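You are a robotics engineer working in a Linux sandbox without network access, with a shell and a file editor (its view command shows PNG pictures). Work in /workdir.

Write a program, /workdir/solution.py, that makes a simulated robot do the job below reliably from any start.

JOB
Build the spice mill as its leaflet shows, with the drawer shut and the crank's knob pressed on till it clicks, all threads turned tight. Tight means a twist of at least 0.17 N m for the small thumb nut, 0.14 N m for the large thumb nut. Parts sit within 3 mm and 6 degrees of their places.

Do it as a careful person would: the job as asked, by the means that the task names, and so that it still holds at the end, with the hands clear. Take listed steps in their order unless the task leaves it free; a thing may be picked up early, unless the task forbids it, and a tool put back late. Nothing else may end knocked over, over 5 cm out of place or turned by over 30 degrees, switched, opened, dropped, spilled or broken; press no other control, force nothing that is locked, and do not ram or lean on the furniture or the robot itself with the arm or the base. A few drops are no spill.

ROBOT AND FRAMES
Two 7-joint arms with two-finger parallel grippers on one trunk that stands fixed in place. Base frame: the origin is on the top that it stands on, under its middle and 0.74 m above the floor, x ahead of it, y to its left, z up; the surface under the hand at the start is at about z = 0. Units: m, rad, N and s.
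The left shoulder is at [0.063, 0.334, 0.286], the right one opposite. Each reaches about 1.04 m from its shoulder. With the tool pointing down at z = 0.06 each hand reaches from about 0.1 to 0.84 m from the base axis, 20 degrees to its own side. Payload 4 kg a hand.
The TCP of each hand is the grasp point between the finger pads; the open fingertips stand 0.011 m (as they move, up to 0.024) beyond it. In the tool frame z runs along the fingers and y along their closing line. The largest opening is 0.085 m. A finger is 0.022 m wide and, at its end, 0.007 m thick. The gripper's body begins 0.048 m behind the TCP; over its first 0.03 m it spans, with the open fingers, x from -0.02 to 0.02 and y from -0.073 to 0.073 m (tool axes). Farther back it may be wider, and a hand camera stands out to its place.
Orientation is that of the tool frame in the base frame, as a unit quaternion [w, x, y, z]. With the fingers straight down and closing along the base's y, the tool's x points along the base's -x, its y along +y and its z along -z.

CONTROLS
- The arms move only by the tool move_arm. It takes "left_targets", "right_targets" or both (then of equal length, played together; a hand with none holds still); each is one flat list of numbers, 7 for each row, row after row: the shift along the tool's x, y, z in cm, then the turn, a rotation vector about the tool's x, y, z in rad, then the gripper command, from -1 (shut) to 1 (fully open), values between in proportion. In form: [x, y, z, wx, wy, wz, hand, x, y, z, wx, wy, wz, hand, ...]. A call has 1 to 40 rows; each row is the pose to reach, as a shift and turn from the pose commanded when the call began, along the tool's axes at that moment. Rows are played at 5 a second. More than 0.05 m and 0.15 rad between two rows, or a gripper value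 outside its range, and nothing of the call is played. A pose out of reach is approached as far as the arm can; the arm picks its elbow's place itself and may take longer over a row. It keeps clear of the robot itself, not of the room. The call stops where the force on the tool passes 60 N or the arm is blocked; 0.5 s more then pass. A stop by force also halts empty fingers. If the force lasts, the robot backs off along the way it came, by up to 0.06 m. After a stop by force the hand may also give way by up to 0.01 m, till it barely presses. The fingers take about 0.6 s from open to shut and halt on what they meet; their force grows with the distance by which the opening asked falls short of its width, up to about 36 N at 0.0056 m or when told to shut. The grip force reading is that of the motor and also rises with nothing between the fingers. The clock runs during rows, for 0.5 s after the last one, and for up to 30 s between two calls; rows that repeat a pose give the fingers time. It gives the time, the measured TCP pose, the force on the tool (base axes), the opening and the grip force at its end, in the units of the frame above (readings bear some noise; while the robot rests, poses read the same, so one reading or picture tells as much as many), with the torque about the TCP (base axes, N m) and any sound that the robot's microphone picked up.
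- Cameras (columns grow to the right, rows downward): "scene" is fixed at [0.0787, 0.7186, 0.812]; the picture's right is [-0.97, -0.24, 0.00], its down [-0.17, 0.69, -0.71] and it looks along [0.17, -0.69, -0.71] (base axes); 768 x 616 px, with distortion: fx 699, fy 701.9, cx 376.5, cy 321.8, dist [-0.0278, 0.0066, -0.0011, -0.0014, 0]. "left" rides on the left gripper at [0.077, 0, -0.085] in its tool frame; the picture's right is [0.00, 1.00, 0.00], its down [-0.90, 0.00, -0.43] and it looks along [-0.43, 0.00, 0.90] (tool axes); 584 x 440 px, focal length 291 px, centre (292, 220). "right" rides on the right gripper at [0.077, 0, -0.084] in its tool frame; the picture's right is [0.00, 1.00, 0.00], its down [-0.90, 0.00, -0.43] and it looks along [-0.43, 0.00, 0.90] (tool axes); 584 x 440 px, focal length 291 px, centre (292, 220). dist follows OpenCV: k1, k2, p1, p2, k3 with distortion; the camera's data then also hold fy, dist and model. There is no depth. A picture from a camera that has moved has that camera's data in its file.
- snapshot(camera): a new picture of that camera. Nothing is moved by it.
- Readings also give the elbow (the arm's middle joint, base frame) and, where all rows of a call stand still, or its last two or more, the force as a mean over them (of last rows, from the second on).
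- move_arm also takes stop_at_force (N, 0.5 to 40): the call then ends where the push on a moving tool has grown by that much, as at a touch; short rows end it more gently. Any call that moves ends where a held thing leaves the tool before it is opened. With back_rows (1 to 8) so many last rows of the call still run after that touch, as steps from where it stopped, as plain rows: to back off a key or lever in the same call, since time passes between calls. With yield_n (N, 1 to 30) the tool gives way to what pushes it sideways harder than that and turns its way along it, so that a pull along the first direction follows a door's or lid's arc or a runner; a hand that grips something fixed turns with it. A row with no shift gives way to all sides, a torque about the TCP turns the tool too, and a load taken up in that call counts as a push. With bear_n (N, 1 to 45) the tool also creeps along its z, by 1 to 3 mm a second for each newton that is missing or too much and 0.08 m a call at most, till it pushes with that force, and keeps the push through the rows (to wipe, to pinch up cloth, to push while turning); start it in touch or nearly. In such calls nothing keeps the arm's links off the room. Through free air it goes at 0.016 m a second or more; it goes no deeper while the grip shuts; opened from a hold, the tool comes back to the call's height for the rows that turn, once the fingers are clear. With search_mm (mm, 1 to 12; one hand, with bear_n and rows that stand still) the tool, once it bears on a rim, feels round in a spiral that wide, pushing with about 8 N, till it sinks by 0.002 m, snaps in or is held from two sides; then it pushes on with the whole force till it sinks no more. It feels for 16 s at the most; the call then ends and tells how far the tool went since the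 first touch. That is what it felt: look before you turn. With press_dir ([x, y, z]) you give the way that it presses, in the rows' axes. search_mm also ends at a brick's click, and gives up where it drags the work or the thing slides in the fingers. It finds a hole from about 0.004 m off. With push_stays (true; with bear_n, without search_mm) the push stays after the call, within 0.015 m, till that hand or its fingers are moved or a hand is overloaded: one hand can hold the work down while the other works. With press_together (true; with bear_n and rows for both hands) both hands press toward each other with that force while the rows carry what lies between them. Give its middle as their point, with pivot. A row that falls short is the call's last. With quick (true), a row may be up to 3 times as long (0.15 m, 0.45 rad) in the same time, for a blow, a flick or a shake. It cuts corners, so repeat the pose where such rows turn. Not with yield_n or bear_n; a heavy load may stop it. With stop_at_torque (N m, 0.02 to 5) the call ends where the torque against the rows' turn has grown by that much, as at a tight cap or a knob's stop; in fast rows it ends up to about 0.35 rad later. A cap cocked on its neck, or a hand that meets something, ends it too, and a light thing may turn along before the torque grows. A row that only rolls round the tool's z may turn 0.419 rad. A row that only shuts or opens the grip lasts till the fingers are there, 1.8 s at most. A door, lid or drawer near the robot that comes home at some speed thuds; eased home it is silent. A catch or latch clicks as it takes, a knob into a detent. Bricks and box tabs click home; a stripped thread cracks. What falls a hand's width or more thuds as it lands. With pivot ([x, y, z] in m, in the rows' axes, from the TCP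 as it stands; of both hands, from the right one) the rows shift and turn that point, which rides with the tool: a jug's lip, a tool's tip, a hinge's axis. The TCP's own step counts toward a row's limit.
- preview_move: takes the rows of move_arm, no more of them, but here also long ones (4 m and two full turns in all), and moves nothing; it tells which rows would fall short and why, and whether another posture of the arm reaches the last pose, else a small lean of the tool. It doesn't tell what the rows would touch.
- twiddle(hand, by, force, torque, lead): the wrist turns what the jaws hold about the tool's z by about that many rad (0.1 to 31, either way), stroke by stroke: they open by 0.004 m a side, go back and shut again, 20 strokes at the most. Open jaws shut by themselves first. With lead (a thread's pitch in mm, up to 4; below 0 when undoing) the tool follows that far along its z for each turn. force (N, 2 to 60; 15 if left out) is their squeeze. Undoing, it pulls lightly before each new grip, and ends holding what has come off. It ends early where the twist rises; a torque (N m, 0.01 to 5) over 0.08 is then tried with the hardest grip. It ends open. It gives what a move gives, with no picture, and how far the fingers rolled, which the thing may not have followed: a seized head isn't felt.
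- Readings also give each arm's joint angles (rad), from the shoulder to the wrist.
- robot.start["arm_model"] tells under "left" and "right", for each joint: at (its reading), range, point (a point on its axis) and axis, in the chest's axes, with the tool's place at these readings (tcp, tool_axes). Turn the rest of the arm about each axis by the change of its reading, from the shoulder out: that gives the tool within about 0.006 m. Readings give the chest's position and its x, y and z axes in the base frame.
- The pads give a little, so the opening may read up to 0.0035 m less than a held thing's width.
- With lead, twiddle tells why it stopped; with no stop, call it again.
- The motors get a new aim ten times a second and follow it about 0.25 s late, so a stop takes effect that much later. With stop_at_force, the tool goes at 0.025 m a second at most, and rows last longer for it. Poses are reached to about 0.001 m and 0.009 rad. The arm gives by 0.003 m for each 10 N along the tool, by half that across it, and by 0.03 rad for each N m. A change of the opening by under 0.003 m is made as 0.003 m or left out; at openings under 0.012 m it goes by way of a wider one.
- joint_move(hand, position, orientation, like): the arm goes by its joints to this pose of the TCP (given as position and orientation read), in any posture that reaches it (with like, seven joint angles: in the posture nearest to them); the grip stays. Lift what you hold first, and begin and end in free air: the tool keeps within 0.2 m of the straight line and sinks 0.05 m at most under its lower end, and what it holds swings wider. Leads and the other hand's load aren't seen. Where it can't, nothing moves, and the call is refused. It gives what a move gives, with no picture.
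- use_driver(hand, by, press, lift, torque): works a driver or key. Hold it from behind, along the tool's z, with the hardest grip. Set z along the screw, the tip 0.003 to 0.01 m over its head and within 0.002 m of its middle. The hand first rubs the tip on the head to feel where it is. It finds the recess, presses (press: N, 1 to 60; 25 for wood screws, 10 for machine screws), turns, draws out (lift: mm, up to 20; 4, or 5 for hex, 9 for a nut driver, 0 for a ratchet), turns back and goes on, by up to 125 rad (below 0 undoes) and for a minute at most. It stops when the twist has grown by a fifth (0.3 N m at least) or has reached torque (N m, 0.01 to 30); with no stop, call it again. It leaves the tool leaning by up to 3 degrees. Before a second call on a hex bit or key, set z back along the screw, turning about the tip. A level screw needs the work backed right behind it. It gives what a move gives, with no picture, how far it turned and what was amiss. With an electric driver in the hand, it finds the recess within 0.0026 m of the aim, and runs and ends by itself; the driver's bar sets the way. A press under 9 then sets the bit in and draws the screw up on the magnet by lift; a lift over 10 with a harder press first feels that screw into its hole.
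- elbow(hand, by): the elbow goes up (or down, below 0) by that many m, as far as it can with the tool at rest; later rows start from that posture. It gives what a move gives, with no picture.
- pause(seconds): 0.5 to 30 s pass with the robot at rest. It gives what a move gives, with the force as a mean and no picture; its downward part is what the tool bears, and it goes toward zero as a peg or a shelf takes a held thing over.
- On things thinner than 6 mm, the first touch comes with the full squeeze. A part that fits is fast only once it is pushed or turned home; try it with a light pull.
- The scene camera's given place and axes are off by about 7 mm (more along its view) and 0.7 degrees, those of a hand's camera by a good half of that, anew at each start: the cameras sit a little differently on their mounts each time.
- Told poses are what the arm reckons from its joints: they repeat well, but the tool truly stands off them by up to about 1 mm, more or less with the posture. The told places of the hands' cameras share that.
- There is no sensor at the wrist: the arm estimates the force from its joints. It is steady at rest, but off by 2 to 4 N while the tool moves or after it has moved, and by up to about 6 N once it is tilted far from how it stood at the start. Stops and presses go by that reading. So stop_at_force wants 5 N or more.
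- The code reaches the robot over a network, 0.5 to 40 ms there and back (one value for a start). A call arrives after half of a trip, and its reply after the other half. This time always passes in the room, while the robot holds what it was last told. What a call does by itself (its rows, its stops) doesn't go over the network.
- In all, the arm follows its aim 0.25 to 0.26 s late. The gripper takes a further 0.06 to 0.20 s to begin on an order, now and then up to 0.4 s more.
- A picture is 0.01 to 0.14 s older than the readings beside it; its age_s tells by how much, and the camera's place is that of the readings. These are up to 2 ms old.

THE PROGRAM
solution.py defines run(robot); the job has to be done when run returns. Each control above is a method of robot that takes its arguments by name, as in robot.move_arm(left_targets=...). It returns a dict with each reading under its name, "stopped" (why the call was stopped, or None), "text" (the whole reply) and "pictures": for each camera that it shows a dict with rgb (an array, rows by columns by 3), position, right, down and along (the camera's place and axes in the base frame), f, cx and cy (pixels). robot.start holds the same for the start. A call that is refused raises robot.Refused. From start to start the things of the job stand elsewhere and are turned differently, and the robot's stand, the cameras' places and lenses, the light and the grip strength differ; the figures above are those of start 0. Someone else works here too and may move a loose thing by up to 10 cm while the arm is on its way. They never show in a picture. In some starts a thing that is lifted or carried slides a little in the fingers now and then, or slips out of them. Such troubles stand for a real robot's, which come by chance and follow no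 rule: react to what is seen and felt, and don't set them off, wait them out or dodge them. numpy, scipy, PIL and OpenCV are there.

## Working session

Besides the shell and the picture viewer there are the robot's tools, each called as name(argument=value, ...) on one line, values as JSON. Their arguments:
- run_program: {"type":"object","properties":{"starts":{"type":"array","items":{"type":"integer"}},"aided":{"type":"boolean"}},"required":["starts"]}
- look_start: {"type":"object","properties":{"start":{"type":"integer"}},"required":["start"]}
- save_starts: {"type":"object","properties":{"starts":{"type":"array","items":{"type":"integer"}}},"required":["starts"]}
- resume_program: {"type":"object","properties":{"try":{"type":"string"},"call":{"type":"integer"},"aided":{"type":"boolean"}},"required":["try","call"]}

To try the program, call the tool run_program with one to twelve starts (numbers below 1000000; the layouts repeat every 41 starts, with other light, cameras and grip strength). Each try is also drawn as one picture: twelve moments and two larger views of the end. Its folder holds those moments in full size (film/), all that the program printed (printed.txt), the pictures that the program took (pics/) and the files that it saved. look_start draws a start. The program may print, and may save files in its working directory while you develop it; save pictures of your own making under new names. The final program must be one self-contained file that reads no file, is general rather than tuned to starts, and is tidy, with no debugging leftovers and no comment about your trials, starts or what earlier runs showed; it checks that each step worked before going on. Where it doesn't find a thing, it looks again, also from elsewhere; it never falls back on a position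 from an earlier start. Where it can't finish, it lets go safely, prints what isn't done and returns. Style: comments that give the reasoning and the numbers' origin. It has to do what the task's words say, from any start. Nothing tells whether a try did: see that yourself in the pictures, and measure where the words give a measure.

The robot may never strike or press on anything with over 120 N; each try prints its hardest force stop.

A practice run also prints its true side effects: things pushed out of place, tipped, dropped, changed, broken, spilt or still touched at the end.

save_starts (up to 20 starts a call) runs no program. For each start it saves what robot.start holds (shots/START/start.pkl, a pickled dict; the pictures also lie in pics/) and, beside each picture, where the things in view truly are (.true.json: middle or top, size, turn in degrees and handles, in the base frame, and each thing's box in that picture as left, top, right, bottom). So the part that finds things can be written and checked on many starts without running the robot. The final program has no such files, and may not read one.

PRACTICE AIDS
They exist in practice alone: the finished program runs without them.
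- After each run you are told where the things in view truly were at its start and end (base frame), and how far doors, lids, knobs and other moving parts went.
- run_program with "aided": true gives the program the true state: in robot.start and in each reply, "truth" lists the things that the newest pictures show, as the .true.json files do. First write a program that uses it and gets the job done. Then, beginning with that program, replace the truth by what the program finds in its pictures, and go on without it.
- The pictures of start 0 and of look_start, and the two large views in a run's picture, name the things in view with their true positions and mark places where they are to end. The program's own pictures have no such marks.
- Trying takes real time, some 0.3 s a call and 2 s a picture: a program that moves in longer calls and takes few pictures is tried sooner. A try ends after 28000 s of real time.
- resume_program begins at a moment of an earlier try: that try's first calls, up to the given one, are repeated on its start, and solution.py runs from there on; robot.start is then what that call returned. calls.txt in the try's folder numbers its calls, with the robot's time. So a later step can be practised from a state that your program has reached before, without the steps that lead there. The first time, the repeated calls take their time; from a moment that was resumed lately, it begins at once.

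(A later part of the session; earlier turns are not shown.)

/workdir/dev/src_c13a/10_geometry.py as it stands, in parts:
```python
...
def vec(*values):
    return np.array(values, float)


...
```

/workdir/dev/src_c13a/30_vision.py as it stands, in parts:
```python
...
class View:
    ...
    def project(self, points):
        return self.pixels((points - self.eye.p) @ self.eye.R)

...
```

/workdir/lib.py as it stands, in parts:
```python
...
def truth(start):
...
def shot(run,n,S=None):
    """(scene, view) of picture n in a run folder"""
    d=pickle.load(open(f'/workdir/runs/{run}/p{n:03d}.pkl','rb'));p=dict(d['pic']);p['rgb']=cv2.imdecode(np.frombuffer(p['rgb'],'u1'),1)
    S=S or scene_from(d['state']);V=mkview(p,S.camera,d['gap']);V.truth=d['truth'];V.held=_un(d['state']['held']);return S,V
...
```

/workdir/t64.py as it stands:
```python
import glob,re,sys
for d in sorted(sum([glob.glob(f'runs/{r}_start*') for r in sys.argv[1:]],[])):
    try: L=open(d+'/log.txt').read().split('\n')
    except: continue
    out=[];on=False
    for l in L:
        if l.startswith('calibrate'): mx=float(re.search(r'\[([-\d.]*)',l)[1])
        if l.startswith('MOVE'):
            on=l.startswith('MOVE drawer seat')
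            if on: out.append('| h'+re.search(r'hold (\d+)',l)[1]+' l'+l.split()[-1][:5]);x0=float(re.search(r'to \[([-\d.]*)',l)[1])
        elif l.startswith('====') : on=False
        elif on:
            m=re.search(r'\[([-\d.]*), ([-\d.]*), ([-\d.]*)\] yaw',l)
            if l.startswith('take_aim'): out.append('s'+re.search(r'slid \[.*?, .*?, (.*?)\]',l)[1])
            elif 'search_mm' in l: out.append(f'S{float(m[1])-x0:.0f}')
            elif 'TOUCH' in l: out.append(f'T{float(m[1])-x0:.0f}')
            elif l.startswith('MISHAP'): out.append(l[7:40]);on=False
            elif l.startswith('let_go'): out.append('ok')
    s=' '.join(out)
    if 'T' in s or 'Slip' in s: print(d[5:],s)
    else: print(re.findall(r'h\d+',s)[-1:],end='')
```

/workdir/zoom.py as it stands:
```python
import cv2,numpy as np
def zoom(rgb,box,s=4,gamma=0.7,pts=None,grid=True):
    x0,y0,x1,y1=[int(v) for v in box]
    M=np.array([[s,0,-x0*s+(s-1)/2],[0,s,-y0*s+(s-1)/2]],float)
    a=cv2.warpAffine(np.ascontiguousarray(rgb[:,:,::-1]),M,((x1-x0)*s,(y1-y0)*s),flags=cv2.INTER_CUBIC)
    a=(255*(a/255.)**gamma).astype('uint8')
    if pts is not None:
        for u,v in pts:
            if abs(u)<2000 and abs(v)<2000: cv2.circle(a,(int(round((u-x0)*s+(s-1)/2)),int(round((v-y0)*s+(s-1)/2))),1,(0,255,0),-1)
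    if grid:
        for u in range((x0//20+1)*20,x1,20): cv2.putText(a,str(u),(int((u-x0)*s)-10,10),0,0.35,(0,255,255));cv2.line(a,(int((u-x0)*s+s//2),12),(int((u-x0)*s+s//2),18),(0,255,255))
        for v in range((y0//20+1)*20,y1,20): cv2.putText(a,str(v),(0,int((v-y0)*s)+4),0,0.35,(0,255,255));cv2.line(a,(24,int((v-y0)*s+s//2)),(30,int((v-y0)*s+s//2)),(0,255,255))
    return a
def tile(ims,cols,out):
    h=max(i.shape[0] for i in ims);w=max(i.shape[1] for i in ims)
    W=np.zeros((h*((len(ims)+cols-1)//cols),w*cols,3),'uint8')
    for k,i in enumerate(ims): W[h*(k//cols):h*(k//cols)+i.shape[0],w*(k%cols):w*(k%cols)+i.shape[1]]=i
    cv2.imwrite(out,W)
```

```bash
cd /workdir; for s in 55 57 58 64 65 66 67 68 69 70 71 72; do echo "== $s"; grep -E "MISHAP|HUNT" runs/034_start$s/log.txt | cut -c1-170; done; python t64.py runs/034_start*
```

```text
== 55
HUNT pillar [346.9, -136.9, 65.5] yaw 0.002 up [-0.002, -0.002, 1.0]
HUNT pillar [348.2, 22.9, 66.0] yaw 0.003 up [0.0, 0.005, 1.0]
HUNT knob [347.6, -142.4, 177.5] yaw 1.833 up [0.002, -0.005, 1.0]
== 57
MISHAP Slip: stopped in row 9 (right hand): the held thing left the tool; the commanded pose is now the measured one
HUNT lower burr [438.3, -408.0, 264.4] yaw 0.065 up [-0.013, -0.003, 1.0]
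HUNT lower burr [439.3, -447.9, 0.0] yaw 0.051 up [0.0, 0.0, 1.0]
MISHAP Slip: stopped in row 6 (right hand): the held thing left the tool; the commanded pose is now the measured one
HUNT upper burr [476.2, -330.5, 227.9] yaw 0.738 up [-0.002, 0.001, 1.0]
MISHAP Slip: stopped in row 25 (right hand): the held thing left the tool; the commanded pose is now the measured one
HUNT upper burr [493.8, -387.6, 230.3] yaw -2.091 up [-0.002, -0.007, 1.0]
MISHAP Slip: stopped in row 4 (right hand): the held thing left the tool; the commanded pose is now the measured one
HUNT burr ring [91.1, -430.7, 148.2] yaw -0.047 up [-0.003, 0.004, 1.0]
== 58
== 64
MISHAP Mishap: the jaws did not close on the part as they should
HUNT drawer [153.2, -0.5, 0.0] yaw -1.895 up [0.0, 0.0, 1.0]
MISHAP Mishap: the drawer has met something
MISHAP Mishap: the drawer has slid in the fingers
MISHAP Slip: stopped in row 6 (right hand): the held thing left the tool; the commanded pose is now the measured one
HUNT copper bush [372.5, -412.5, 219.3] yaw -0.041 up [0.0, -0.006, 1.0]
MISHAP Slip: stopped in row 1 (right hand): the held thing left the tool; the commanded pose is now the measured one
HUNT hopper [382.1, 142.4, 30.7] yaw 1.484 up [-0.0, -0.001, 1.0]
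MISHAP Slip: stopped in row 2 (right hand): the held thing left the tool; the commanded pose is now the measured one
HUNT small thumb nut [130.5, 166.4, 20.7] yaw 0.011 up [-0.001, -0.002, 1.0]
== 65
HUNT knob [271.0, -94.9, 12.8] yaw -3.102 up [-0.999, -0.04, 0.0]
MISHAP Mishap: the thread did not take
MISHAP Slip: stopped in row 18 (right hand): the held thing left the tool; the commanded pose is now the measured one
HUNT small thumb nut [393.6, -27.0, 136.3] yaw 2.374 up [0.003, -0.011, 1.0]
MISHAP Mishap: the thread did not take
== 66
MISHAP Mishap: the drawer has slid in the fingers
MISHAP Slip: stopped in row 4 (right hand): the held thing left the tool; the commanded pose is now the measured one
HUNT upper burr [517.6, -201.0, 139.9] yaw 1.095 up [0.003, 0.003, 1.0]
== 67
MISHAP Slip: stopped in row 5 (right hand): the held thing left the tool; the commanded pose is now the measured one
HUNT pillar [624.6, -610.7, 189.5] yaw 0.007 up [-0.004, -0.007, 1.0]
HUNT pillar [487.2, -504.3, 9.0] yaw 1.141 up [0.417, 0.909, 0.0]
MISHAP Slip: stopped in row 2 (right hand): the held thing left the tool; the commanded pose is now the measured one
HUNT hopper [460.8, -17.4, 19.5] yaw 0.061 up [-0.005, 0.002, 1.0]
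MISHAP Slip: stopped in row 1 (right hand): the held thing left the tool; the commanded pose is now the measured one
HUNT knob [213.3, -364.6, 43.3] yaw -1.827 up [-0.254, -0.967, 0.001]
== 68
MISHAP Slip: stopped in row 9 (right hand): the held thing left the tool; the commanded pose is now the measured one
HUNT burr ring [427.6, -432.6, 250.8] yaw 0.253 up [0.007, 0.006, 1.0]
MISHAP Mishap: the jaws did not close on the part as they should
HUNT washer [92.2, -109.2, 0.0] yaw -0.030 up [0.0, 0.0, 1.0]
== 69
MISHAP Mishap: the jaws did not close on the part as they should
HUNT small thumb nut [433.4, -85.8, 0.0] yaw -0.018 up [0.0, 0.0, 1.0]
== 70
MISHAP Short: the hand fell short
== 71
MISHAP Mishap: the jaws did not close on the part as they should
HUNT lid [405.7, 144.5, 0.0] yaw -0.011 up [0.0, 0.0, 1.0]
== 72
```

```bash
cd /workdir && ./LL 034_start66 'place upper' 'END' 200 | cut -c1-200 | tail -70; cat t67.py
```

```text
  112 PIC
refit upper burr q 0.67 moved [0.1,0.6,0.0] 0.016 
  113 t295.9  [518.0,-201.1,171.2] yaw -0.468 lean -0.001 n2 err [0.5,0.1,0.2] 0.003 F[0.6,0.9,-1.8] g26.1  
  114 t299.5 S10 [517.7,-201.0,110.5] yaw -0.468 lean -0.001 n15 err [0.2,0.2,-0.5] 0.003 F[0.4,1.0,-2.8] g26.1  
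  115 t300.6  [517.7,-201.0,110.6] yaw -0.468 lean -0.001 n1 err [0.2,0.2,-0.4] 0.003 F[0.6,1.0,-2.7] g14.0  
  116 t301.6  [518.0,-201.3,131.3] yaw -0.468 lean -0.001 n2 err [0.5,-0.1,0.3] 0.003 F[-0.2,-0.3,-6.7] g14.0  
  117 t302.7  [517.9,-200.9,250.5] yaw -0.476 lean -0.000 n13 err [123.2,-92.8,-110.5] 0.474 F[1.1,0.4,-3.0] g0.0  stopped in row 4 (right hand): the held thing left the tool; the commanded pose is no
MISHAP Slip: stopped in row 4 (right hand): the held thing left the tool; the commanded pose is now the measured one
  118 t304.2  [518.0,-200.8,250.5] yaw -0.474 lean -0.000 n1 err [0.1,0.1,0.0] 0.002 F[0.8,1.5,-1.4] g26.1  
  119 t305.8  [449.8,-200.3,290.2] yaw -0.474 lean -0.000 n5 err [-0.2,0.5,0.2] 0.002 F[0.3,1.2,-1.5] g26.1  
HUNT upper burr [517.6,-201.0,139.9] yaw 1.095 up [0.003,0.003,1.0]
  120 t307.1  [449.9,-200.3,290.1] yaw -0.474 lean -0.000 n1 err [-0.1,0.5,0.1] 0.002 F[0.2,1.0,-1.6] g85.0  
  121 t308.1 joint_move  [446.7,-164.2,299.2] yaw -0.476 lean -0.001 F[0.2,0.9,-1.4] g85.0  
  122 PIC
  123 t308.9  [446.7,-164.2,300.2] yaw -0.474 lean -0.000 n1 err [0.0,0.0,1.0] 0.003 F[-0.1,-0.1,-2.0] g85.0  
  124 t314.2 joint_move  [490.1,-129.3,299.9] yaw -2.043 lean -0.002 F[1.5,-0.2,-1.5] g85.0  
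  125 PIC
search upper burr floor 0.000 q 0.15 [566.0,-182.1,24.9] yaw -1.372 up [0.194,-0.965,-0.174] (8.9s)
search upper burr floor 0.066 q 0.18 [330.0,-203.6,109.8] yaw 3.101 up [-0.93,0.037,-0.366] (3.8s)
  126 t327.9  [490.0,-129.3,300.0] yaw -2.043 lean -0.002 n1 err [-0.1,0.0,0.1] 0.000 F[1.5,-0.3,-1.4] g85.0  
  127 t332.5 joint_move  [489.7,-237.3,299.9] yaw 2.669 lean -0.002 F[0.9,1.0,-3.2] g85.0  
  128 PIC
search upper burr floor 0.000 q 0.20 [524.7,-201.2,24.9] yaw 0.404 up [0.906,0.387,-0.174] (14.1s)
search upper burr floor 0.066 q 0.16 [363.4,-207.8,90.9] yaw -1.524 up [0.046,-0.984,-0.174] (6.9s)
  129 t354.3  [489.8,-237.2,299.9] yaw 2.669 lean -0.002 n1 err [0.1,0.1,0.0] 0.000 F[0.7,1.0,-3.2] g85.0  
  130 t364.4 joint_move  [472.3,134.0,299.8] yaw 0.299 lean 0.000 F[1.6,0.9,-1.9] g85.0  
  131 PIC
  132 t365.2  [472.4,133.8,300.0] yaw 0.299 lean 0.000 n1 err [0.1,-0.2,0.2] 0.000 F[1.6,0.9,-2.0] g85.0  
  133 t367.8 joint_move  [489.7,-108.2,300.8] yaw 0.152 lean -0.004 F[0.5,2.3,-1.9] g85.0  
  134 PIC
  135 t368.6  [489.4,-108.2,299.8] yaw 0.154 lean -0.004 n1 err [-0.3,0.0,-1.0] 0.003 F[1.0,1.8,-1.7] g85.0  
  136 t385.5 joint_move  [470.3,-327.8,299.8] yaw 0.301 lean 0.000 F[1.5,2.5,-2.7] g85.0  
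  137 PIC
  138 t386.3  [470.3,-327.8,299.8] yaw 0.303 lean 0.000 n1 err [0.0,0.0,0.0] 0.002 F[1.6,2.6,-2.6] g85.0  
  139 t396.5 joint_move  [257.4,-359.6,299.7] yaw -2.841 lean 0.004 F[2.0,1.5,-0.2] g85.0  
  140 PIC
  141 t397.3  [257.2,-359.4,300.0] yaw -2.841 lean 0.004 n1 err [-0.2,0.2,0.3] 0.002 F[2.0,1.2,-1.4] g85.0  
  142 t400.9 joint_move  [250.2,-107.7,299.4] yaw -2.841 lean 0.001 F[2.8,0.0,-2.8] g85.0  
  143 PIC
  144 t401.7  [250.2,-107.9,299.8] yaw -2.841 lean 0.004 n1 err [0.0,-0.2,0.4] 0.003 F[2.3,-0.8,-2.6] g85.0  
  145 t404.3 joint_move  [240.1,162.6,299.2] yaw -2.843 lean 0.000 F[1.6,0.1,-0.3] g85.0  
  146 PIC
search upper burr floor 0.000 q 0.28 [254.5,301.6,24.9] yaw 1.580 up [-0.009,0.985,-0.174] (35.8s)
search upper burr floor 0.066 q 0.12 [447.6,-23.7,90.9] yaw -1.598 up [-0.027,-0.984,-0.174] (18.7s)
search upper burr floor 0.000 q 0.20 [524.7,-201.2,24.9] yaw 0.404 up [0.906,0.387,-0.174] (14.1s)
search upper burr floor 0.066 q 0.16 [363.4,-207.8,90.9] yaw -1.524 up [0.046,-0.984,-0.174] (6.5s)
  147 t435.1  [240.4,162.2,299.6] yaw -2.845 lean 0.001 n1 err [0.3,-0.4,0.4] 0.003 F[1.4,0.7,-0.2] g85.0  
  148 t443.3 joint_move  [472.3,133.6,299.5] yaw -0.601 lean -0.002 F[-0.6,1.2,-2.5] g85.0  
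  149 PIC
  150 t444.1  [472.4,133.4,299.8] yaw -0.601 lean -0.002 n1 err [0.1,-0.2,0.3] 0.000 F[-0.5,1.3,-2.5] g85.0  
  151 t446.6 joint_move  [490.2,-108.7,300.5] yaw -0.601 lean -0.001 F[-0.3,1.2,-1.2] g85.0  
  152 PIC
  153 t447.5  [490.3,-108.2,300.1] yaw -0.601 lean -0.002 n1 err [0.1,0.5,-0.4] 0.002 F[-0.3,1.4,-2.5] g85.0  
  154 t449.6 joint_move  [470.0,-328.0,300.6] yaw -0.601 lean -0.001 F[0.2,0.4,-0.7] g85.0  
  155 PIC
  156 t450.4  [470.0,-328.0,300.4] yaw -0.601 lean -0.002 n1 err [0.0,0.0,-0.2] 0.002 F[0.3,0.3,-0.7] g85.0  
  157 t459.6 joint_move  [257.6,-358.6,300.4] yaw 2.543 lean 0.002 F[0.9,1.5,-1.8] g85.0  
  158 PIC
  159 t460.5  [257.8,-358.6,300.4] yaw 2.543 lean 0.002 n1 err [0.2,0.0,0.0] 0.000 F[0.9,1.6,-1.7] g85.0  
  160 t464.1 joint_move  [250.2,-107.9,300.0] yaw 2.545 lean 0.002 F[1.0,-0.1,-2.6] g85.0  
  161 PIC
  162 t464.9  [250.2,-107.9,300.0] yaw 2.543 lean 0.002 n1 err [0.0,0.0,0.0] 0.002 F[1.0,-0.1,-2.6] g85.0  
  163 t467.5 joint_move  [239.9,162.3,300.0] yaw 2.543 lean -0.001 F[0.0,1.2,-1.7] g85.0  
  164 PIC
search upper burr floor 0.000 q 0.23 [318.8,383.2,24.9] yaw 0.867 up [0.637,0.751,-0.174] (53.4s)
search upper burr floor 0.066 q 0.12 [448.2,-26.8,90.9] yaw -1.602 up [-0.031,-0.984,-0.174] (24.8s)
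search upper burr floor 0.000 q 0.20 [524.7,-201.2,24.9] yaw 0.404 up [0.906,0.387,-0.174] (12.3s)
search upper burr floor 0.066 q 0.16 [363.4,-207.8,90.9] yaw -1.524 up [0.046,-0.984,-0.174] (5.6s)
  165 t498.9  [280.3,162.1,290.0] yaw 2.540 lean -0.004 n4 err [0.3,-0.2,0.0] 0.005 F[-0.7,1.7,-0.7] g85.0  
END 498.9
# replay a hunt's close views and dry-plan on: t67.py run k [n]
exec(open('t66.py').read().split("if __name__")[0])
NM={v:k for k,v in TN.items()}
def replay(run,k,n=2,plan=True):
    S,Vs,p=hunt_views(run,k,n);t=time.time();before={q:q.middle for q in S.loose()}
    S.follow_knocked(p,Vs)
    for q,m in before.items():
        if q.state!=Part.LOOSE or norm(q.middle-m)>1e-6: print('  knocked',q.kind.name,q.state,np.round((q.middle-m)*1e3))
    q,pose=S.locate(p,Vs,S.round(p,.17));T=Vs[-1].truth;T=T if isinstance(T,list) else T['things']
    print(run,p.kind.name,round(q,2),pose and np.round(pose(p.kind.middle),3),pose and round(pose.yaw,2),pose and pose.R[2],[t['centre'] for t in T if t['name']==NM[p.kind]],round(time.time()-t))
    ims=[draw(V,[Thing(p.kind,pose)],S.things(p),s=None,box='auto') for V in Vs if len(V.outline(p.kind,pose,S.things(p)).pixels)>8] if pose else []
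    if p.sighted(q,pose) and plan:
        J=Job.__new__(Job);J.scene=S;seat=next(s for i,s in enumerate(SEATS) if s.kind is p.kind and i not in S.d['seated'])
        for n in range(6):
            try: m=J.next_move(seat)
            except (Trouble,Mishap) as e: print('  !!',e);break
            print('  ',m.part.kind.name,'seat' if m.seat else 'aside',round(m.cost,1),'hold',round(m.grasp.hold.width*1e3,1),np.round(m.grasp.tool.p*1e3),round(m.grasp.tool.yaw,2),round(lean_of(m.grasp.tool),2),'up',round(m.goal.R[2,2],1))
            if m.seat: break
            m.part.pose=m.goal.raised(-m.goal(m.part.kind.points)[:,2].min())
    return ims
if __name__=='__main__':
    ims=[]
    for a in sys.argv[1:]:
        run,*r=a.split(',');ims+=replay(run,*map(int,r))
    if ims: tile(ims,4,'v/a.png')
```

```bash
cd /workdir && cat lib.py; cat t66.py; cat t64.py; ls runs/034_start66 runs/034_start66/film
```

```text
import glob,pickle,json,time,sys
for f in sorted(glob.glob('/workdir/src/*.py')): exec(compile(open(f).read(),f,'exec'))
from zoom import zoom,tile
np.set_printoptions(suppress=True,linewidth=220,precision=3)
def pics(d,pat='[sm][0-9]'): return {f.split('/')[-1][:-4]:pickle.load(open(f,'rb')) for f in sorted(glob.glob(f'{d}/{pat}.pkl'))}
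TN={'mill drawer':DRAWER,'lower burr':LOWER_BURR,'copper bush':BUSH,'upper burr':UPPER_BURR,'green burr ring':RING,'hopper':HOPPER,'pillar':PILLAR,'red fibre washer':WASHER,'hopper lid':LID,'crank':CRANK,'steel collar':COLLAR,'small thumb nut':SMALL_NUT,'large thumb nut':LARGE_NUT,'crank knob':KNOB}
def truth(start):
    out=[]
    for f in glob.glob(f'/workdir/shots/{start%41}/pics/*.true.json'):
        for t in json.load(open(f))['things']:
            if t['name'] in TN and not any(u['name']==t['name'] and u['centre']==t['centre'] for u in out): out.append(t)
    res=[]
    for t in out:
        k=TN[t['name']];yaw=np.radians(t['yaw'])+(PI/2 if k is DRAWER else 0)
        R=rot_z(yaw)
        if k is KNOB: R=R@rot_y(PI/2)
        p=vec(*t['centre'])-R@k.middle
        if k is not KNOB: p[2]=0
        res.append(Thing(k,Pose(p,R)))
    return res
def draw(view,things,screens=(),s=2,box=None,gamma=.7):
    pts=[view.outline(t.shape,t.pose,[u for u in screens if u is not t]).pixels for t in things]
    pts=np.vstack(pts)
    if box is None: box=(0,0,584,440)
    if box=='auto': box=(*(pts.min(0)-12),*(pts.max(0)+12))
    if s is None: s=max(1,int(420/max(box[2]-box[0],box[3]-box[1])))
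    rgb=view.rgb.copy();rgb[view.open==0]=rgb[view.open==0]*0.7+(0,0,40)
    return zoom(rgb,box,s,gamma,pts,grid=False)
def mkview(p,cam,gap=None):
    V=View(p,cam,p.get('gap',0.085) if gap is None else gap);V.rgb=p['rgb'];return V
CAL=pickle.load(open('/workdir/cal.pkl','rb'))
def tabletint(V):
    G=level_shifts(.2,.01)*(1,1.5,0)+(.3,-.1,0);px=V.project(G);px=px[look_up(V.open,px)>0]
    return np.median(look_up(tint(V.smooth),px),0)
def setup(s,pat='s[0-9]'):
    c=CAL[s];cam=Camera();cam.fix=c[:6];cam.slack=2
    Vs=[mkview(p,cam,0.085) for p in pics(f'/workdir/runs/005_start{s}',pat).values()];cam.table=tabletint(Vs[0])
    return cam,Vs,Thing(MILL,Pose((c[6],c[7],0),rot_z(c[8])))
def compare(S,s):
    T=truth(s);out=[]
    for p in S.parts:
        c=[t for t in T if t.shape is p.kind]
        if p.pose is None: out.append(f'{p.kind.name} MISSING q={getattr(p,"quality",0):.2f}');continue
        if not c: out.append(f'{p.kind.name}:{getattr(p,"quality",0):.2f} ?');continue
        t=min(c,key=lambda t:norm(t.middle-p.middle));e=norm((t.middle-p.middle)[:2])*1e3
        tu=p.kind.turns or (1 if p.kind is KNOB else 0);ye=np.degrees(wrap(t.pose.yaw-p.pose.yaw,2*PI/tu)) if tu else 0
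        out.append(f'{p.kind.name[:9]}:{getattr(p,"quality",0):.2f}'+(f' **{e:.1f}mm {ye:.0f}deg' if e>1.6 or abs(ye)>3 else ''))
    return ' | '.join(out)
def load(s,pat='s[0-6]'):
    S=Scene();c,m,l,S.counter=pickle.load(open(f'/workdir/v/room{s}.pkl','rb'));S.camera.__dict__.update(c)
    S.mill=Thing(MILL,Pose(m['p'],m['R']));S.leaflet=Thing(LEAFLET,Pose(l['p'],l['R']))
    return S,[mkview(p,S.camera,0.085) for p in pics(f'/workdir/runs/005_start{s}',pat).values()]
def _un(d): return None if d is None else Pose(d[0],np.array(d[1]))
def scene_from(d):
    S=Scene();S.camera.__dict__.update({k:np.array(v) if isinstance(v,list) else v for k,v in d['camera'].items()})
    S.mill=d['mill'] and Thing(MILL,_un(d['mill']));S.leaflet=d['leaflet'] and Thing(LEAFLET,_un(d['leaflet']));S.counter=d['counter']
    for p,e in zip(S.parts,d['parts']): p.pose,p.state,p.fell=_un(e['pose']),e['state'],e['fell']
    S.strays=[np.array(s) for s in d['strays']];S.d=d;return S
def shot(run,n,S=None):
    """(scene, view) of picture n in a run folder"""
    d=pickle.load(open(f'/workdir/runs/{run}/p{n:03d}.pkl','rb'));p=dict(d['pic']);p['rgb']=cv2.imdecode(np.frombuffer(p['rgb'],'u1'),1)
    S=S or scene_from(d['state']);V=mkview(p,S.camera,d['gap']);V.truth=d['truth'];V.held=_un(d['state']['held']);return S,V
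def part_of(S,name,i=0): return [p for p in S.parts if p.kind.name.startswith(name)][i]
def save(name,im):
    from PIL import Image
    (im if hasattr(im,'save') else Image.fromarray(np.asarray(im).astype('u1'))).save('/workdir/v/'+name)
exec(open('lib.py').read())
def hunt_views(run,k=0,n=3):
    L=open(f'runs/{run}/log.txt').read().split('\n');i=[j for j,l in enumerate(L) if l.startswith('HUNT')][k]
    ns=[int(l.split()[0]) for l in L[i:] if l.endswith('PIC')][:n]
    S,V=shot(run,ns[0]);Vs=[V]+[shot(run,m,S)[1] for m in ns[1:]]
    name=L[i][5:].split(' [')[0].split(' None')[0]
    p=next(p for p in S.parts if p.kind.name==name and p.state==Part.LOST)
    return S,Vs,p
if __name__=='__main__':
  ims=[]
  for run in ('033_start55','033_start57'):
    S,Vs,p=hunt_views(run);k=p.kind;others=S.things(p);masks=S.masks(Vs,p)
    near=[(a-.17,a+.17) for a in p.middle[:2]];best=[]
    for tilt in (0,.2,-.2):
        t=time.time();rest=k.resting(tilt);main=rest(k.solids[0].points);offset=main.mean(0)*(1,1,0)
        places=spots('wood',.034,.027,near,Vs,masks,50)
        starts=[[Pose(pl-rot_z(y)@offset,rot_z(y))*rest for y in headings(57)] for pl in places]
        fits=best_fits(k,starts,level_shifts(SPOT,.0025),Vs,masks,others,most=8)
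        for q,f in fits[:4]:
            free=freedoms(5*MM*np.eye(3),0.1*np.eye(3));g=fit(k,f,Vs,others,free,(5,3,3,3,2,2,1.5));q2=match(k,g,Vs,others)[0];best.append((q2,g))
            print(run,tilt,len(places),round(q,2),np.round(f(k.middle),3),round(f.yaw,2),S.could_be(p,f),'->',round(q2,2),np.round(g(k.middle),3),round(g.yaw,2),g.R[2],S.could_be(p,g),round(time.time()-t))
    g=max(best,key=lambda b:b[0])[1]
    ims+=[draw(V,[Thing(k,g)],others,s=None,box='auto') for V in Vs]
  tile(ims,3,'v/a.png')
import glob,re,sys
for d in sorted(sum([glob.glob(f'runs/{r}_start*') for r in sys.argv[1:]],[])):
    try: L=open(d+'/log.txt').read().split('\n')
    except: continue
    out=[];on=False
    for l in L:
        if l.startswith('calibrate'): mx=float(re.search(r'\[([-\d.]*)',l)[1])
        if l.startswith('MOVE'):
            on=l.startswith('MOVE drawer seat')
            if on: out.append('| h'+re.search(r'hold (\d+)',l)[1]+' l'+l.split()[-1][:5]);x0=float(re.search(r'to \[([-\d.]*)',l)[1])
        elif l.startswith('====') : on=False
        elif on:
            m=re.search(r'\[([-\d.]*), ([-\d.]*), ([-\d.]*)\] yaw',l)
            if l.startswith('take_aim'): out.append('s'+re.search(r'slid \[.*?, .*?, (.*?)\]',l)[1])
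            elif 'search_mm' in l: out.append(f'S{float(m[1])-x0:.0f}')
            elif 'TOUCH' in l: out.append(f'T{float(m[1])-x0:.0f}')
            elif l.startswith('MISHAP'): out.append(l[7:40]);on=False
            elif l.startswith('let_go'): out.append('ok')
    s=' '.join(out)
    if 'T' in s or 'Slip' in s: print(d[5:],s)
    else: print(re.findall(r'h\d+',s)[-1:],end='')
runs/034_start66:
c024.pkl
c062.pkl
c071.pkl
c090.pkl
c108.pkl
calls.txt
film
film.png
log.txt
p003.pkl
p006.pkl
p009.pkl
p012.pkl
p015.pkl
p018.pkl
p021.pkl
p024.pkl
p028.pkl
p035.pkl
p042.pkl
p046.pkl
p053.pkl
p062.pkl
p071.pkl
p075.pkl
p082.pkl
p090.pkl
p094.pkl
p101.pkl
p108.pkl
p112.pkl
p122.pkl
p125.pkl
p128.pkl
p131.pkl
p134.pkl
p137.pkl
p140.pkl
p143.pkl
p146.pkl
p149.pkl
p152.pkl
p155.pkl
p158.pkl
p161.pkl
p164.pkl
pics
printed.txt
solution.py

runs/034_start66/film:
00_0s.png
01_27s.png
02_60s.png
03_102s.png
04_121s.png
05_146s.png
06_175s.png
07_219s.png
08_284s.png
09_328s.png
10_435s.png
11_499s.png
```

```bash
cd /workdir && export OMP_NUM_THREADS=1 OPENBLAS_NUM_THREADS=1 && python t64.py 034; cat > e.py <<'E'
exec(open('lib.py').read())
ims=[]
for n in (122,125,128,134):
    S,V=shot('034_start66',n);c=V.project(vec(.586,-.194,.04)[None])[0]
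    print([t for t in (V.truth if isinstance(V.truth,list) else V.truth['things']) if t['name']=='upper burr'])
    ims.append(zoom(V.rgb,(c[0]-90,c[1]-70,c[0]+90,c[1]+70),3,.7,np.zeros((0,2)),grid=False))
tile(ims,2,'v/a.png')
E
python e.py
```

```text
['h6']['h55']['h6']034_start64 | h55 l0.000 Mishap: the jaws did not close on | h6 l-0.45 | h6 l0.450 s-0.2 T10 Mishap: the drawer has met someth | h6 l-0.45 s-5.4 Mishap: the drawer has slid in th | h55 l-0.25 s-0.0 ok
['h55']['h55']['h6']['h6']['h6']['h55']['h55']['h55'][{'name': 'upper burr', 'centre': [0.586, -0.194, 0.043], 'size': [0.045, 0.045, 0.102], 'yaw': -19.0, 'tilt': 62, 'foot_top_z': [-0.005, 0.092]}]
[{'name': 'upper burr', 'centre': [0.586, -0.194, 0.043], 'size': [0.045, 0.045, 0.102], 'yaw': -19.0, 'tilt': 62, 'foot_top_z': [-0.005, 0.092]}]
[{'name': 'upper burr', 'centre': [0.586, -0.194, 0.043], 'size': [0.045, 0.045, 0.102], 'yaw': -19.0, 'tilt': 62, 'foot_top_z': [-0.005, 0.092]}]
[{'name': 'upper burr', 'centre': [0.586, -0.194, 0.043], 'size': [0.045, 0.045, 0.102], 'yaw': -19.0, 'tilt': 62, 'foot_top_z': [-0.005, 0.092]}]
```

View /workdir/v/a.png

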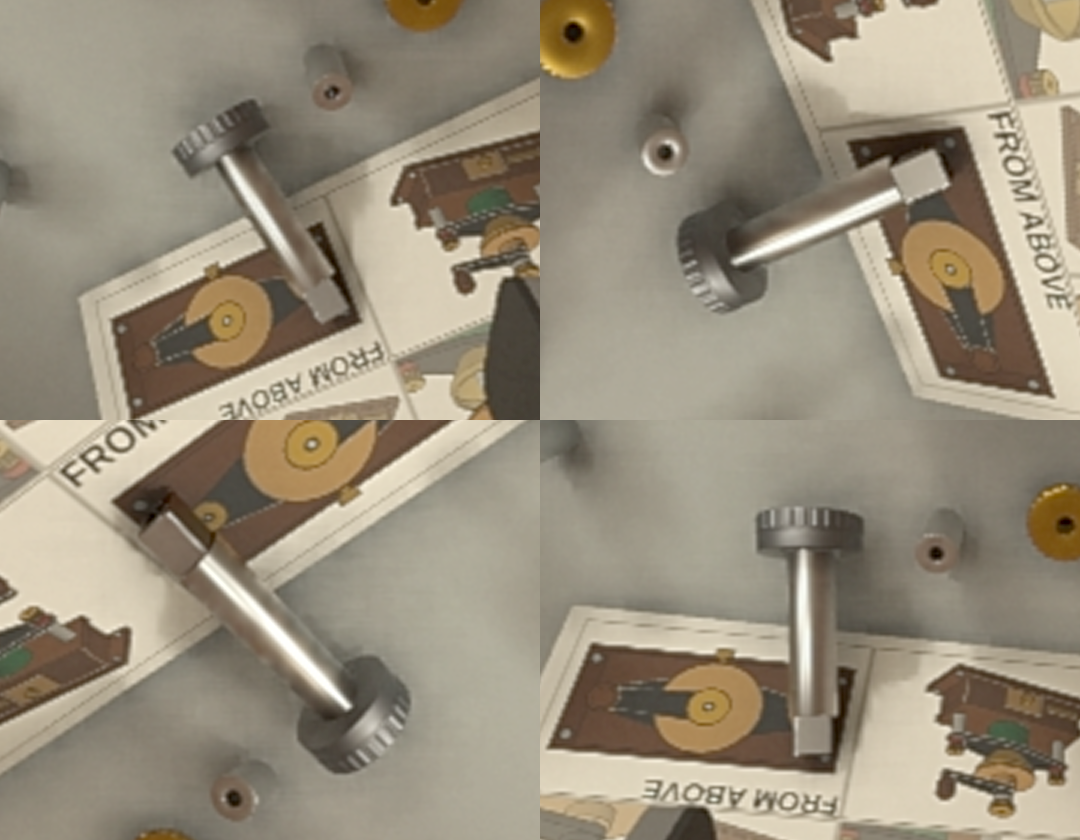

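```bash
cd /workdir && cat src/20_shapes.py
```

```text
# ---------------------------------------------------------------- shapes
# The helpers below take millimetres and give metres. Sizes were measured on the parts with the
# hand camera and the jaws; a part's origin is the middle of its underside, on its axis.

def circle(radius, z, x=0, y=0, n=40):
    a = headings(n)
    return np.c_[x + radius * np.cos(a), y + radius * np.sin(a), np.full(n, z)] * MM


def lathe(*profile, x=0, y=0):
    """Corners of a convex turned body, from (radius, height) pairs."""
    return np.vstack([circle(radius, z, x, y) for radius, z in profile])


def box(xs, ys, zs):
    return np.array(list(itertools.product(xs, ys, zs))) * MM


def bevelled_box(xs, ys, zs, bevel=1.3):
    inset = [(a + bevel, b - bevel) for a, b in (xs, ys, zs)]
    return np.vstack([box(xs, inset[1], inset[2]), box(inset[0], ys, inset[2]),
                      box(inset[0], inset[1], zs)])


def plate(stations, height):
    """Corners of a flat plate, from (x, half width) pairs."""
    return np.vstack([box([x], (-half, half), (0, height)) for x, half in stations])


def rectangle(xs, ys, z):
    return box(xs, ys, [z])[[0, 1, 3, 2]]


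def square(half, z):
    return rectangle((-half, half), (-half, half), z)


class Solid:
    """A convex body with one finish."""

    def __init__(self, points, finish=''):
        self.points, self.finish = points, finish

    @cached_property
    def planes(self):
        return np.unique(ConvexHull(self.points).equations.round(6), axis=0)

    def outside(self, points):
        """How far each point is from the body at least; below zero within it."""
        return (points @ self.planes[:, :3].T + self.planes[:, 3]).max(1)

    def hides(self, eye, points, skin):
        """Which points have this body, grown by `skin`, between them and the eye."""
        normals = self.planes[:, :3]
        outside = normals @ eye + self.planes[:, 3] - skin
        rate = (points - eye) @ normals.T
        crossing = -outside / np.where(np.abs(rate) < 1e-12, 1e-12, rate)
        enters = np.where(rate < 0, crossing, 0).max(1)
        leaves = np.where(rate < 0, 1, crossing).min(1)
        return enters < np.minimum(leaves, 1)


class Shape:
    """Convex bodies, and the rims on them that show as edges although they are no silhouette."""

    def __init__(self, solids, rims=()):
        self.solids, self.rims = solids, list(rims)
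        self.points = np.vstack([solid.points for solid in solids])
        self.middle = (self.points.min(0) + self.points.max(0)) / 2
        self.radius = norm(self.points - self.middle).max()
        self.height = self.points[:, 2].max()

    @cached_property
    def filling(self):
        """Its corners, and points some 6 mm apart all through it."""
        ends = zip(self.points.min(0), self.points.max(0))
        axes = [np.linspace(a, b, int((b - a) / 0.006) + 2) for a, b in ends]
        grid = np.array(list(itertools.product(*axes)))
        inside = [solid.outside(grid) < MM for solid in self.solids]
        return np.vstack([self.points, grid[np.any(inside, axis=0)]])


class Hold:
    """A way to take a standing part, in its frame and in millimetres.

    width: between the jaws. floor: how low the fingertips may go. at: where the jaws' middle is.
    sides: the yaws at which the tool may stand (None: any). spare: the jaws' play on each side.
    cost: how much worse it is than the best. rough: it is only good for putting the part aside.
    """

    def __init__(self, width, floor, at=(0, 0, 0), sides=None, spare=6, cost=0.0, rough=False):
        self.width, self.floor, self.at, self.sides = width * MM, floor * MM, vec(*at) * MM, sides
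        self.opening, self.cost, self.rough = min(width + 2 * spare, 85) * MM, cost + rough, rough
        # The least gap that means the part is held: the pads give by up to 3.5 mm.
        self.least = max(0.4 * width, width - (15 if rough else 3.5)) * MM


class Kind(Shape):
    """A kind of part.

    turns: in how many yaws it is the same (0: in all). reversible: it has no upside.
    tilts: the angles at which it can rest, the one in which it is laid out first.
    waist: where along its axis to take it when it lies, and its width there (mm).
    """

    def __init__(self, name, solids, rims, holds, count=1, turns=0, reversible=False,
                 tilts=(0,), waist=None):
        super().__init__(solids, rims)
        self.name, self.holds, self.count, self.turns = name, holds, count, turns
        self.reversible, self.tilts = reversible, tilts
        self.waist = waist and Hold(waist[1], 1.5, (0, 0, waist[0]), rough=bool(turns))

    def resting(self, tilt):
        """Its pose on a level top, with its middle over the origin."""
        R = rot_y(tilt)
        return Pose(-np.r_[(R @ self.middle)[:2], (self.points @ R[2]).min()], R)

    def propped(self, pose):
        """Poses like `pose`, had it landed with one side or wholly on a flat part or the foot."""
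        bottom = pose(self.points)[:, 2].min()
        tipped = [pose.turned(0.2 * heading(pose.yaw + PI / 2 + side), pose(self.middle))
                  for side in headings(4 if abs(pose.R[2, 2]) > 0.9 else 2)]
        return [pose.raised(0.01)] + [p.raised(bottom - p(self.points)[:, 2].min()) for p in tipped]


def tube(name, finish, radius, bore, height, floor, count=1):
    return Kind(name, [Solid(lathe((radius, 0), (radius, height)), finish)],
                [circle(bore, height), circle(bore, 0)], [Hold(2 * radius, floor)], count,
                reversible=True, tilts=(0, PI / 2), waist=(0.7 * height, 2 * radius))


def thumb_nut(name, radius, boss, bore, count):
    return Kind(name, [Solid(lathe((radius, 4.2), (radius, 14)), 'brass'),
                       Solid(lathe((boss, 0), (boss, 4.2)), 'brass')],
                [circle(bore, 14), circle(bore, 0)], [Hold(2 * radius, 3.5)], count,
                tilts=(0, PI / 2, PI), waist=(9, 2 * radius))


LOWER_BURR = tube('lower burr', 'steel', 22.5, 4.4, 14, 1.5)
BUSH = tube('copper bush', 'copper', 9, 4.4, 10, 1.5)
PILLAR = tube('pillar', 'steel', 9, 3.4, 36.5, 17, count=2)
RING = tube('burr ring', 'green', 29, 24, 36, 17)
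WASHER = tube('washer', 'red', 11, 3.4, 8, 1.5, count=2)
COLLAR = tube('collar', 'steel', 13, 4.4, 8, 1.5)
SMALL_NUT = thumb_nut('small thumb nut', 11.7, 7.5, 3.3, 2)
LARGE_NUT = thumb_nut('large thumb nut', 16.7, 9.5, 4.3, 1)
# Fallen over, the upper burr rests on its disc and its square, 10 degrees past level.
UPPER_BURR = Kind(
    'upper burr',
    [Solid(lathe((22.5, 0), (22.5, 16)), 'steel'), Solid(lathe((10, 16), (10, 85)), 'steel'),
     Solid(box((-7, 7), (-7, 7), (85, 102)), 'steel')],
    [circle(4.4, 102), square(7, 102)],
    [Hold(14, 86.5, sides=headings(4)), Hold(20, 64, rough=True)],
    turns=4, tilts=(0, np.radians(100)), waist=(55, 20))
# The hopper can swing about the jaws' closing line, so that line has to run along its bridge. Its
# rim has 16 flats: held across two of them, it can't turn either.
HOPPER = Kind(
    'hopper',
    [Solid(lathe((18, 8.3), (40, 39), (40, 45)), 'brass'),
     Solid(plate([(-90, 9), (-22, 27), (22, 27), (90, 9)], 8.3), 'black')],
    [circle(37, 45), circle(3.5, 8.3, x=78), circle(3.5, 8.3, x=-78)],
    [Hold(80, 28, sides=np.add.outer(headings(2), vec(7, 9) * PI / 16).ravel()),
     Hold(80, 28, rough=True)], turns=2)
LID = Kind(
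    'lid',
    [Solid(lathe((42, 5.5), (42, 10)), 'wood'), Solid(lathe((17, 10), (17, 22)), 'wood'),
     Solid(lathe((35, 0), (35, 5.5)), 'wood')],
    [circle(10.8, 22)], [Hold(34, 11.5)])
CRANK = Kind(
    'crank',
    [Solid(plate([(-12.8, 7), (-5, 13.5), (3, 13.5), (89.7, 7.9), (94, 3.8)], 7.7), 'black'),
     Solid(lathe((13.5, 7.7), (13.5, 15.6)), 'black'),
     Solid(lathe((3.7, 7.7), (3.7, 26.5), (2.7, 27.5), x=85), 'steel')],
    [square(7.5, 15.6)], [Hold(27, 1.5, sides=headings(2)), Hold(27, 9.2, cost=0.8)], turns=1)
# The drawer's x runs from its knob to its back, so that in the mill it has the mill's yaw. It is
# held across its width, or by its front above the knob, which lets the tool lean sideways.
DRAWER = Kind(
    'drawer',
    [Solid(box((-24, 46), (-27.5, 27.5), (0, 34)), 'wood'),
     Solid(box((-30, -24), (-27.7, 27.7), (0, 38.5)), 'wood'),
     Solid(lathe((8, -46), (8, -37))[:, [2, 0, 1]] + 21 * MM * UP, 'brass')],
    [rectangle((-24, 42.4), (-23.9, 23.9), 34)],
    [Hold(55.4, 18, (-22, 0, 0), headings(2)),
     Hold(6, 30, (-27, 0, 0), headings(2) + PI / 2, spare=4, cost=0.5),
     Hold(3.6, 23, (44.2, 0, 0), headings(2) + PI / 2, spare=5, rough=True)]
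    + [Hold(3.6, 23, (5, y, 0), headings(2), spare=5, rough=True) for y in (-25.7, 25.7)],
    turns=1)
DRAWER_KNOB = Shape(DRAWER.solids[2:])     # all that shows of it when it is shut
KNOB = Kind(
    'knob', [Solid(lathe((8.9, 0), (12.8, 12.6), (12.6, 28.6), (8.7, 34)), 'walnut')],
    [circle(3.8, 0)], [Hold(25.6, 14)], tilts=(PI / 2, 0, PI), waist=(20.5, 25.6))

# Large and distinct parts come first: they are found first and can't be taken for small ones.
KINDS = [HOPPER, DRAWER, LID, RING, CRANK, UPPER_BURR, LOWER_BURR, LARGE_NUT, KNOB, WASHER,
         SMALL_NUT, BUSH, PILLAR, COLLAR]

# The mill's frame lies on the table under the centre rod; its drawer opens toward -x.
ROD_TOP, DECK = 202.7 * MM, 66 * MM
MILL = Shape(
    [Solid(bevelled_box((-43.8, 43.8), (-93.8, 93.8), (54.3, 66.3)), 'walnut'),
     Solid(bevelled_box((-49.7, 49.7), (-111.7, 111.7), (0, 12.5)), 'walnut'),
     Solid(box((-40, 40), (-90, 90), (12.5, 54.3)), 'walnut'),
     Solid(lathe((4, 66.3), (4, 201.5), (3, 202.7)))]
    + [Solid(lathe((3, 66.3), (3, 128.5), (2, 129.6), y=y)) for y in (-78, 78)])
# An A3 card that leans back by 30 degrees behind the mill; its frame is under its lower edge.
LEAFLET = Shape([Solid(np.vstack([box((0, 1), (-210, 210), [3]),
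                                  box((149, 150), (-210, 210), [261])]), 'paper')])
# The edge of the kitchen counter's top, which runs along the table's right side.
COUNTER_EDGE = Shape([Solid(box((-200, 250), (-1, 0), (130, 170)))])

# The light side faces of the wide open pads, in the tool frame: a mark for the hand camera.
PAD_SIDES = Shape([Solid(box((10.9, 11), ys, (-25.1, 9))) for ys in ((44.3, 49.4), (-49.4, -44.3))])
PAD_HALF = 11 * MM      # half a pad's width


def fingertip(gap):
    """How far the fingertips reach beyond the TCP: they swing on 57 mm links."""
    return 11 * MM + np.sqrt((57.15 * MM) ** 2 - (gap / 2 - 5 * MM) ** 2) - 43.6 * MM


def loft(near, far):
    """Points on a block with two rectangular ends, each (x range, y range, z), 6 mm apart."""
    a, b = (rectangle(*end)[:, None] for end in (near, far))
    rings = a + (b - a) * np.linspace(0, 1, int(norm(b - a).max() / 0.006) + 2)[:, None]
    share = np.linspace(0, 1, int(norm(a - np.roll(a, 1, 0)).max() / 0.006) + 2)[:, None]
    sides = rings[:, :, None] + (np.roll(rings, 1, 0) - rings)[:, :, None] * share
    ends = sides[0, [0, -1], :, None] * share + sides[2, [0, -1], ::-1, None] * (1 - share)
    return np.vstack([sides.reshape(-1, 3), ends.reshape(-1, 3)])


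class Gripper:
    """The hand at one opening, in the tool frame."""

    def __init__(self, gap):
        y, tip = gap / 2 / MM, fingertip(gap) / MM
        pad, wide = (-11, 11), (-19.5, 19.5)
        finger = [loft((pad, (y, y + 7), tip), (pad, (y, y + 7), tip - 38)),
                  loft((pad, (y + 7, y + 12.5), tip - 8), (pad, (y + 7, y + 12.5), tip - 40))]
        links = [loft((wide, (y + 1, y + 13), tip - 38), (wide, (7, 19), -65)),
                 loft(((-16, 16), (y + 10, y + 32), tip - 44), (wide, (30, 64 + y / 4), -62)),
                 loft((wide, (30, 64 + y / 4), -62), (wide, (30, 64 + y / 4), -85))]
        body = [loft(((-15, 15), (-25, 25), -48), ((-15, 15), (-40, 40), -102)),
                loft(((-56, -31), (-16, 16), -83), ((-56, -31), (-16, 16), -125)),    # cable box
                loft(((80, 95), (-15, 15), -83), ((64, 103), (-15, 15), -102)),       # camera
                loft(((64, 103), (-15, 15), -102), ((38, 78), (-15, 15), -127)),      # its stalk
                loft(((36, 86), (-46, 46), -144), ((36, 86), (-46, 46), -168))]       # vision bar
        body += [circle(radius, -102, n=32) for radius in (23, 31)]
        body += [circle(39, -h, n=32) for h in range(102, 260, 8)]
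        body += [circle(55, -h, n=32) for h in range(260, 360, 12)]                   # wrist
        finger, links = ([p * (1, side, 1) for p in pieces for side in (1, -1)]
                         for pieces in (finger, links))
        self.pieces = finger + links
        self.fingers, self.body = np.vstack(finger), np.vstack(links + body)
        self.points = np.vstack([self.fingers, self.body])


@lru_cache(maxsize=None)
def gripper_at(millimetres):
    return Gripper(millimetres * MM)


def gripper(gap):
    return gripper_at(round(gap / MM))
```

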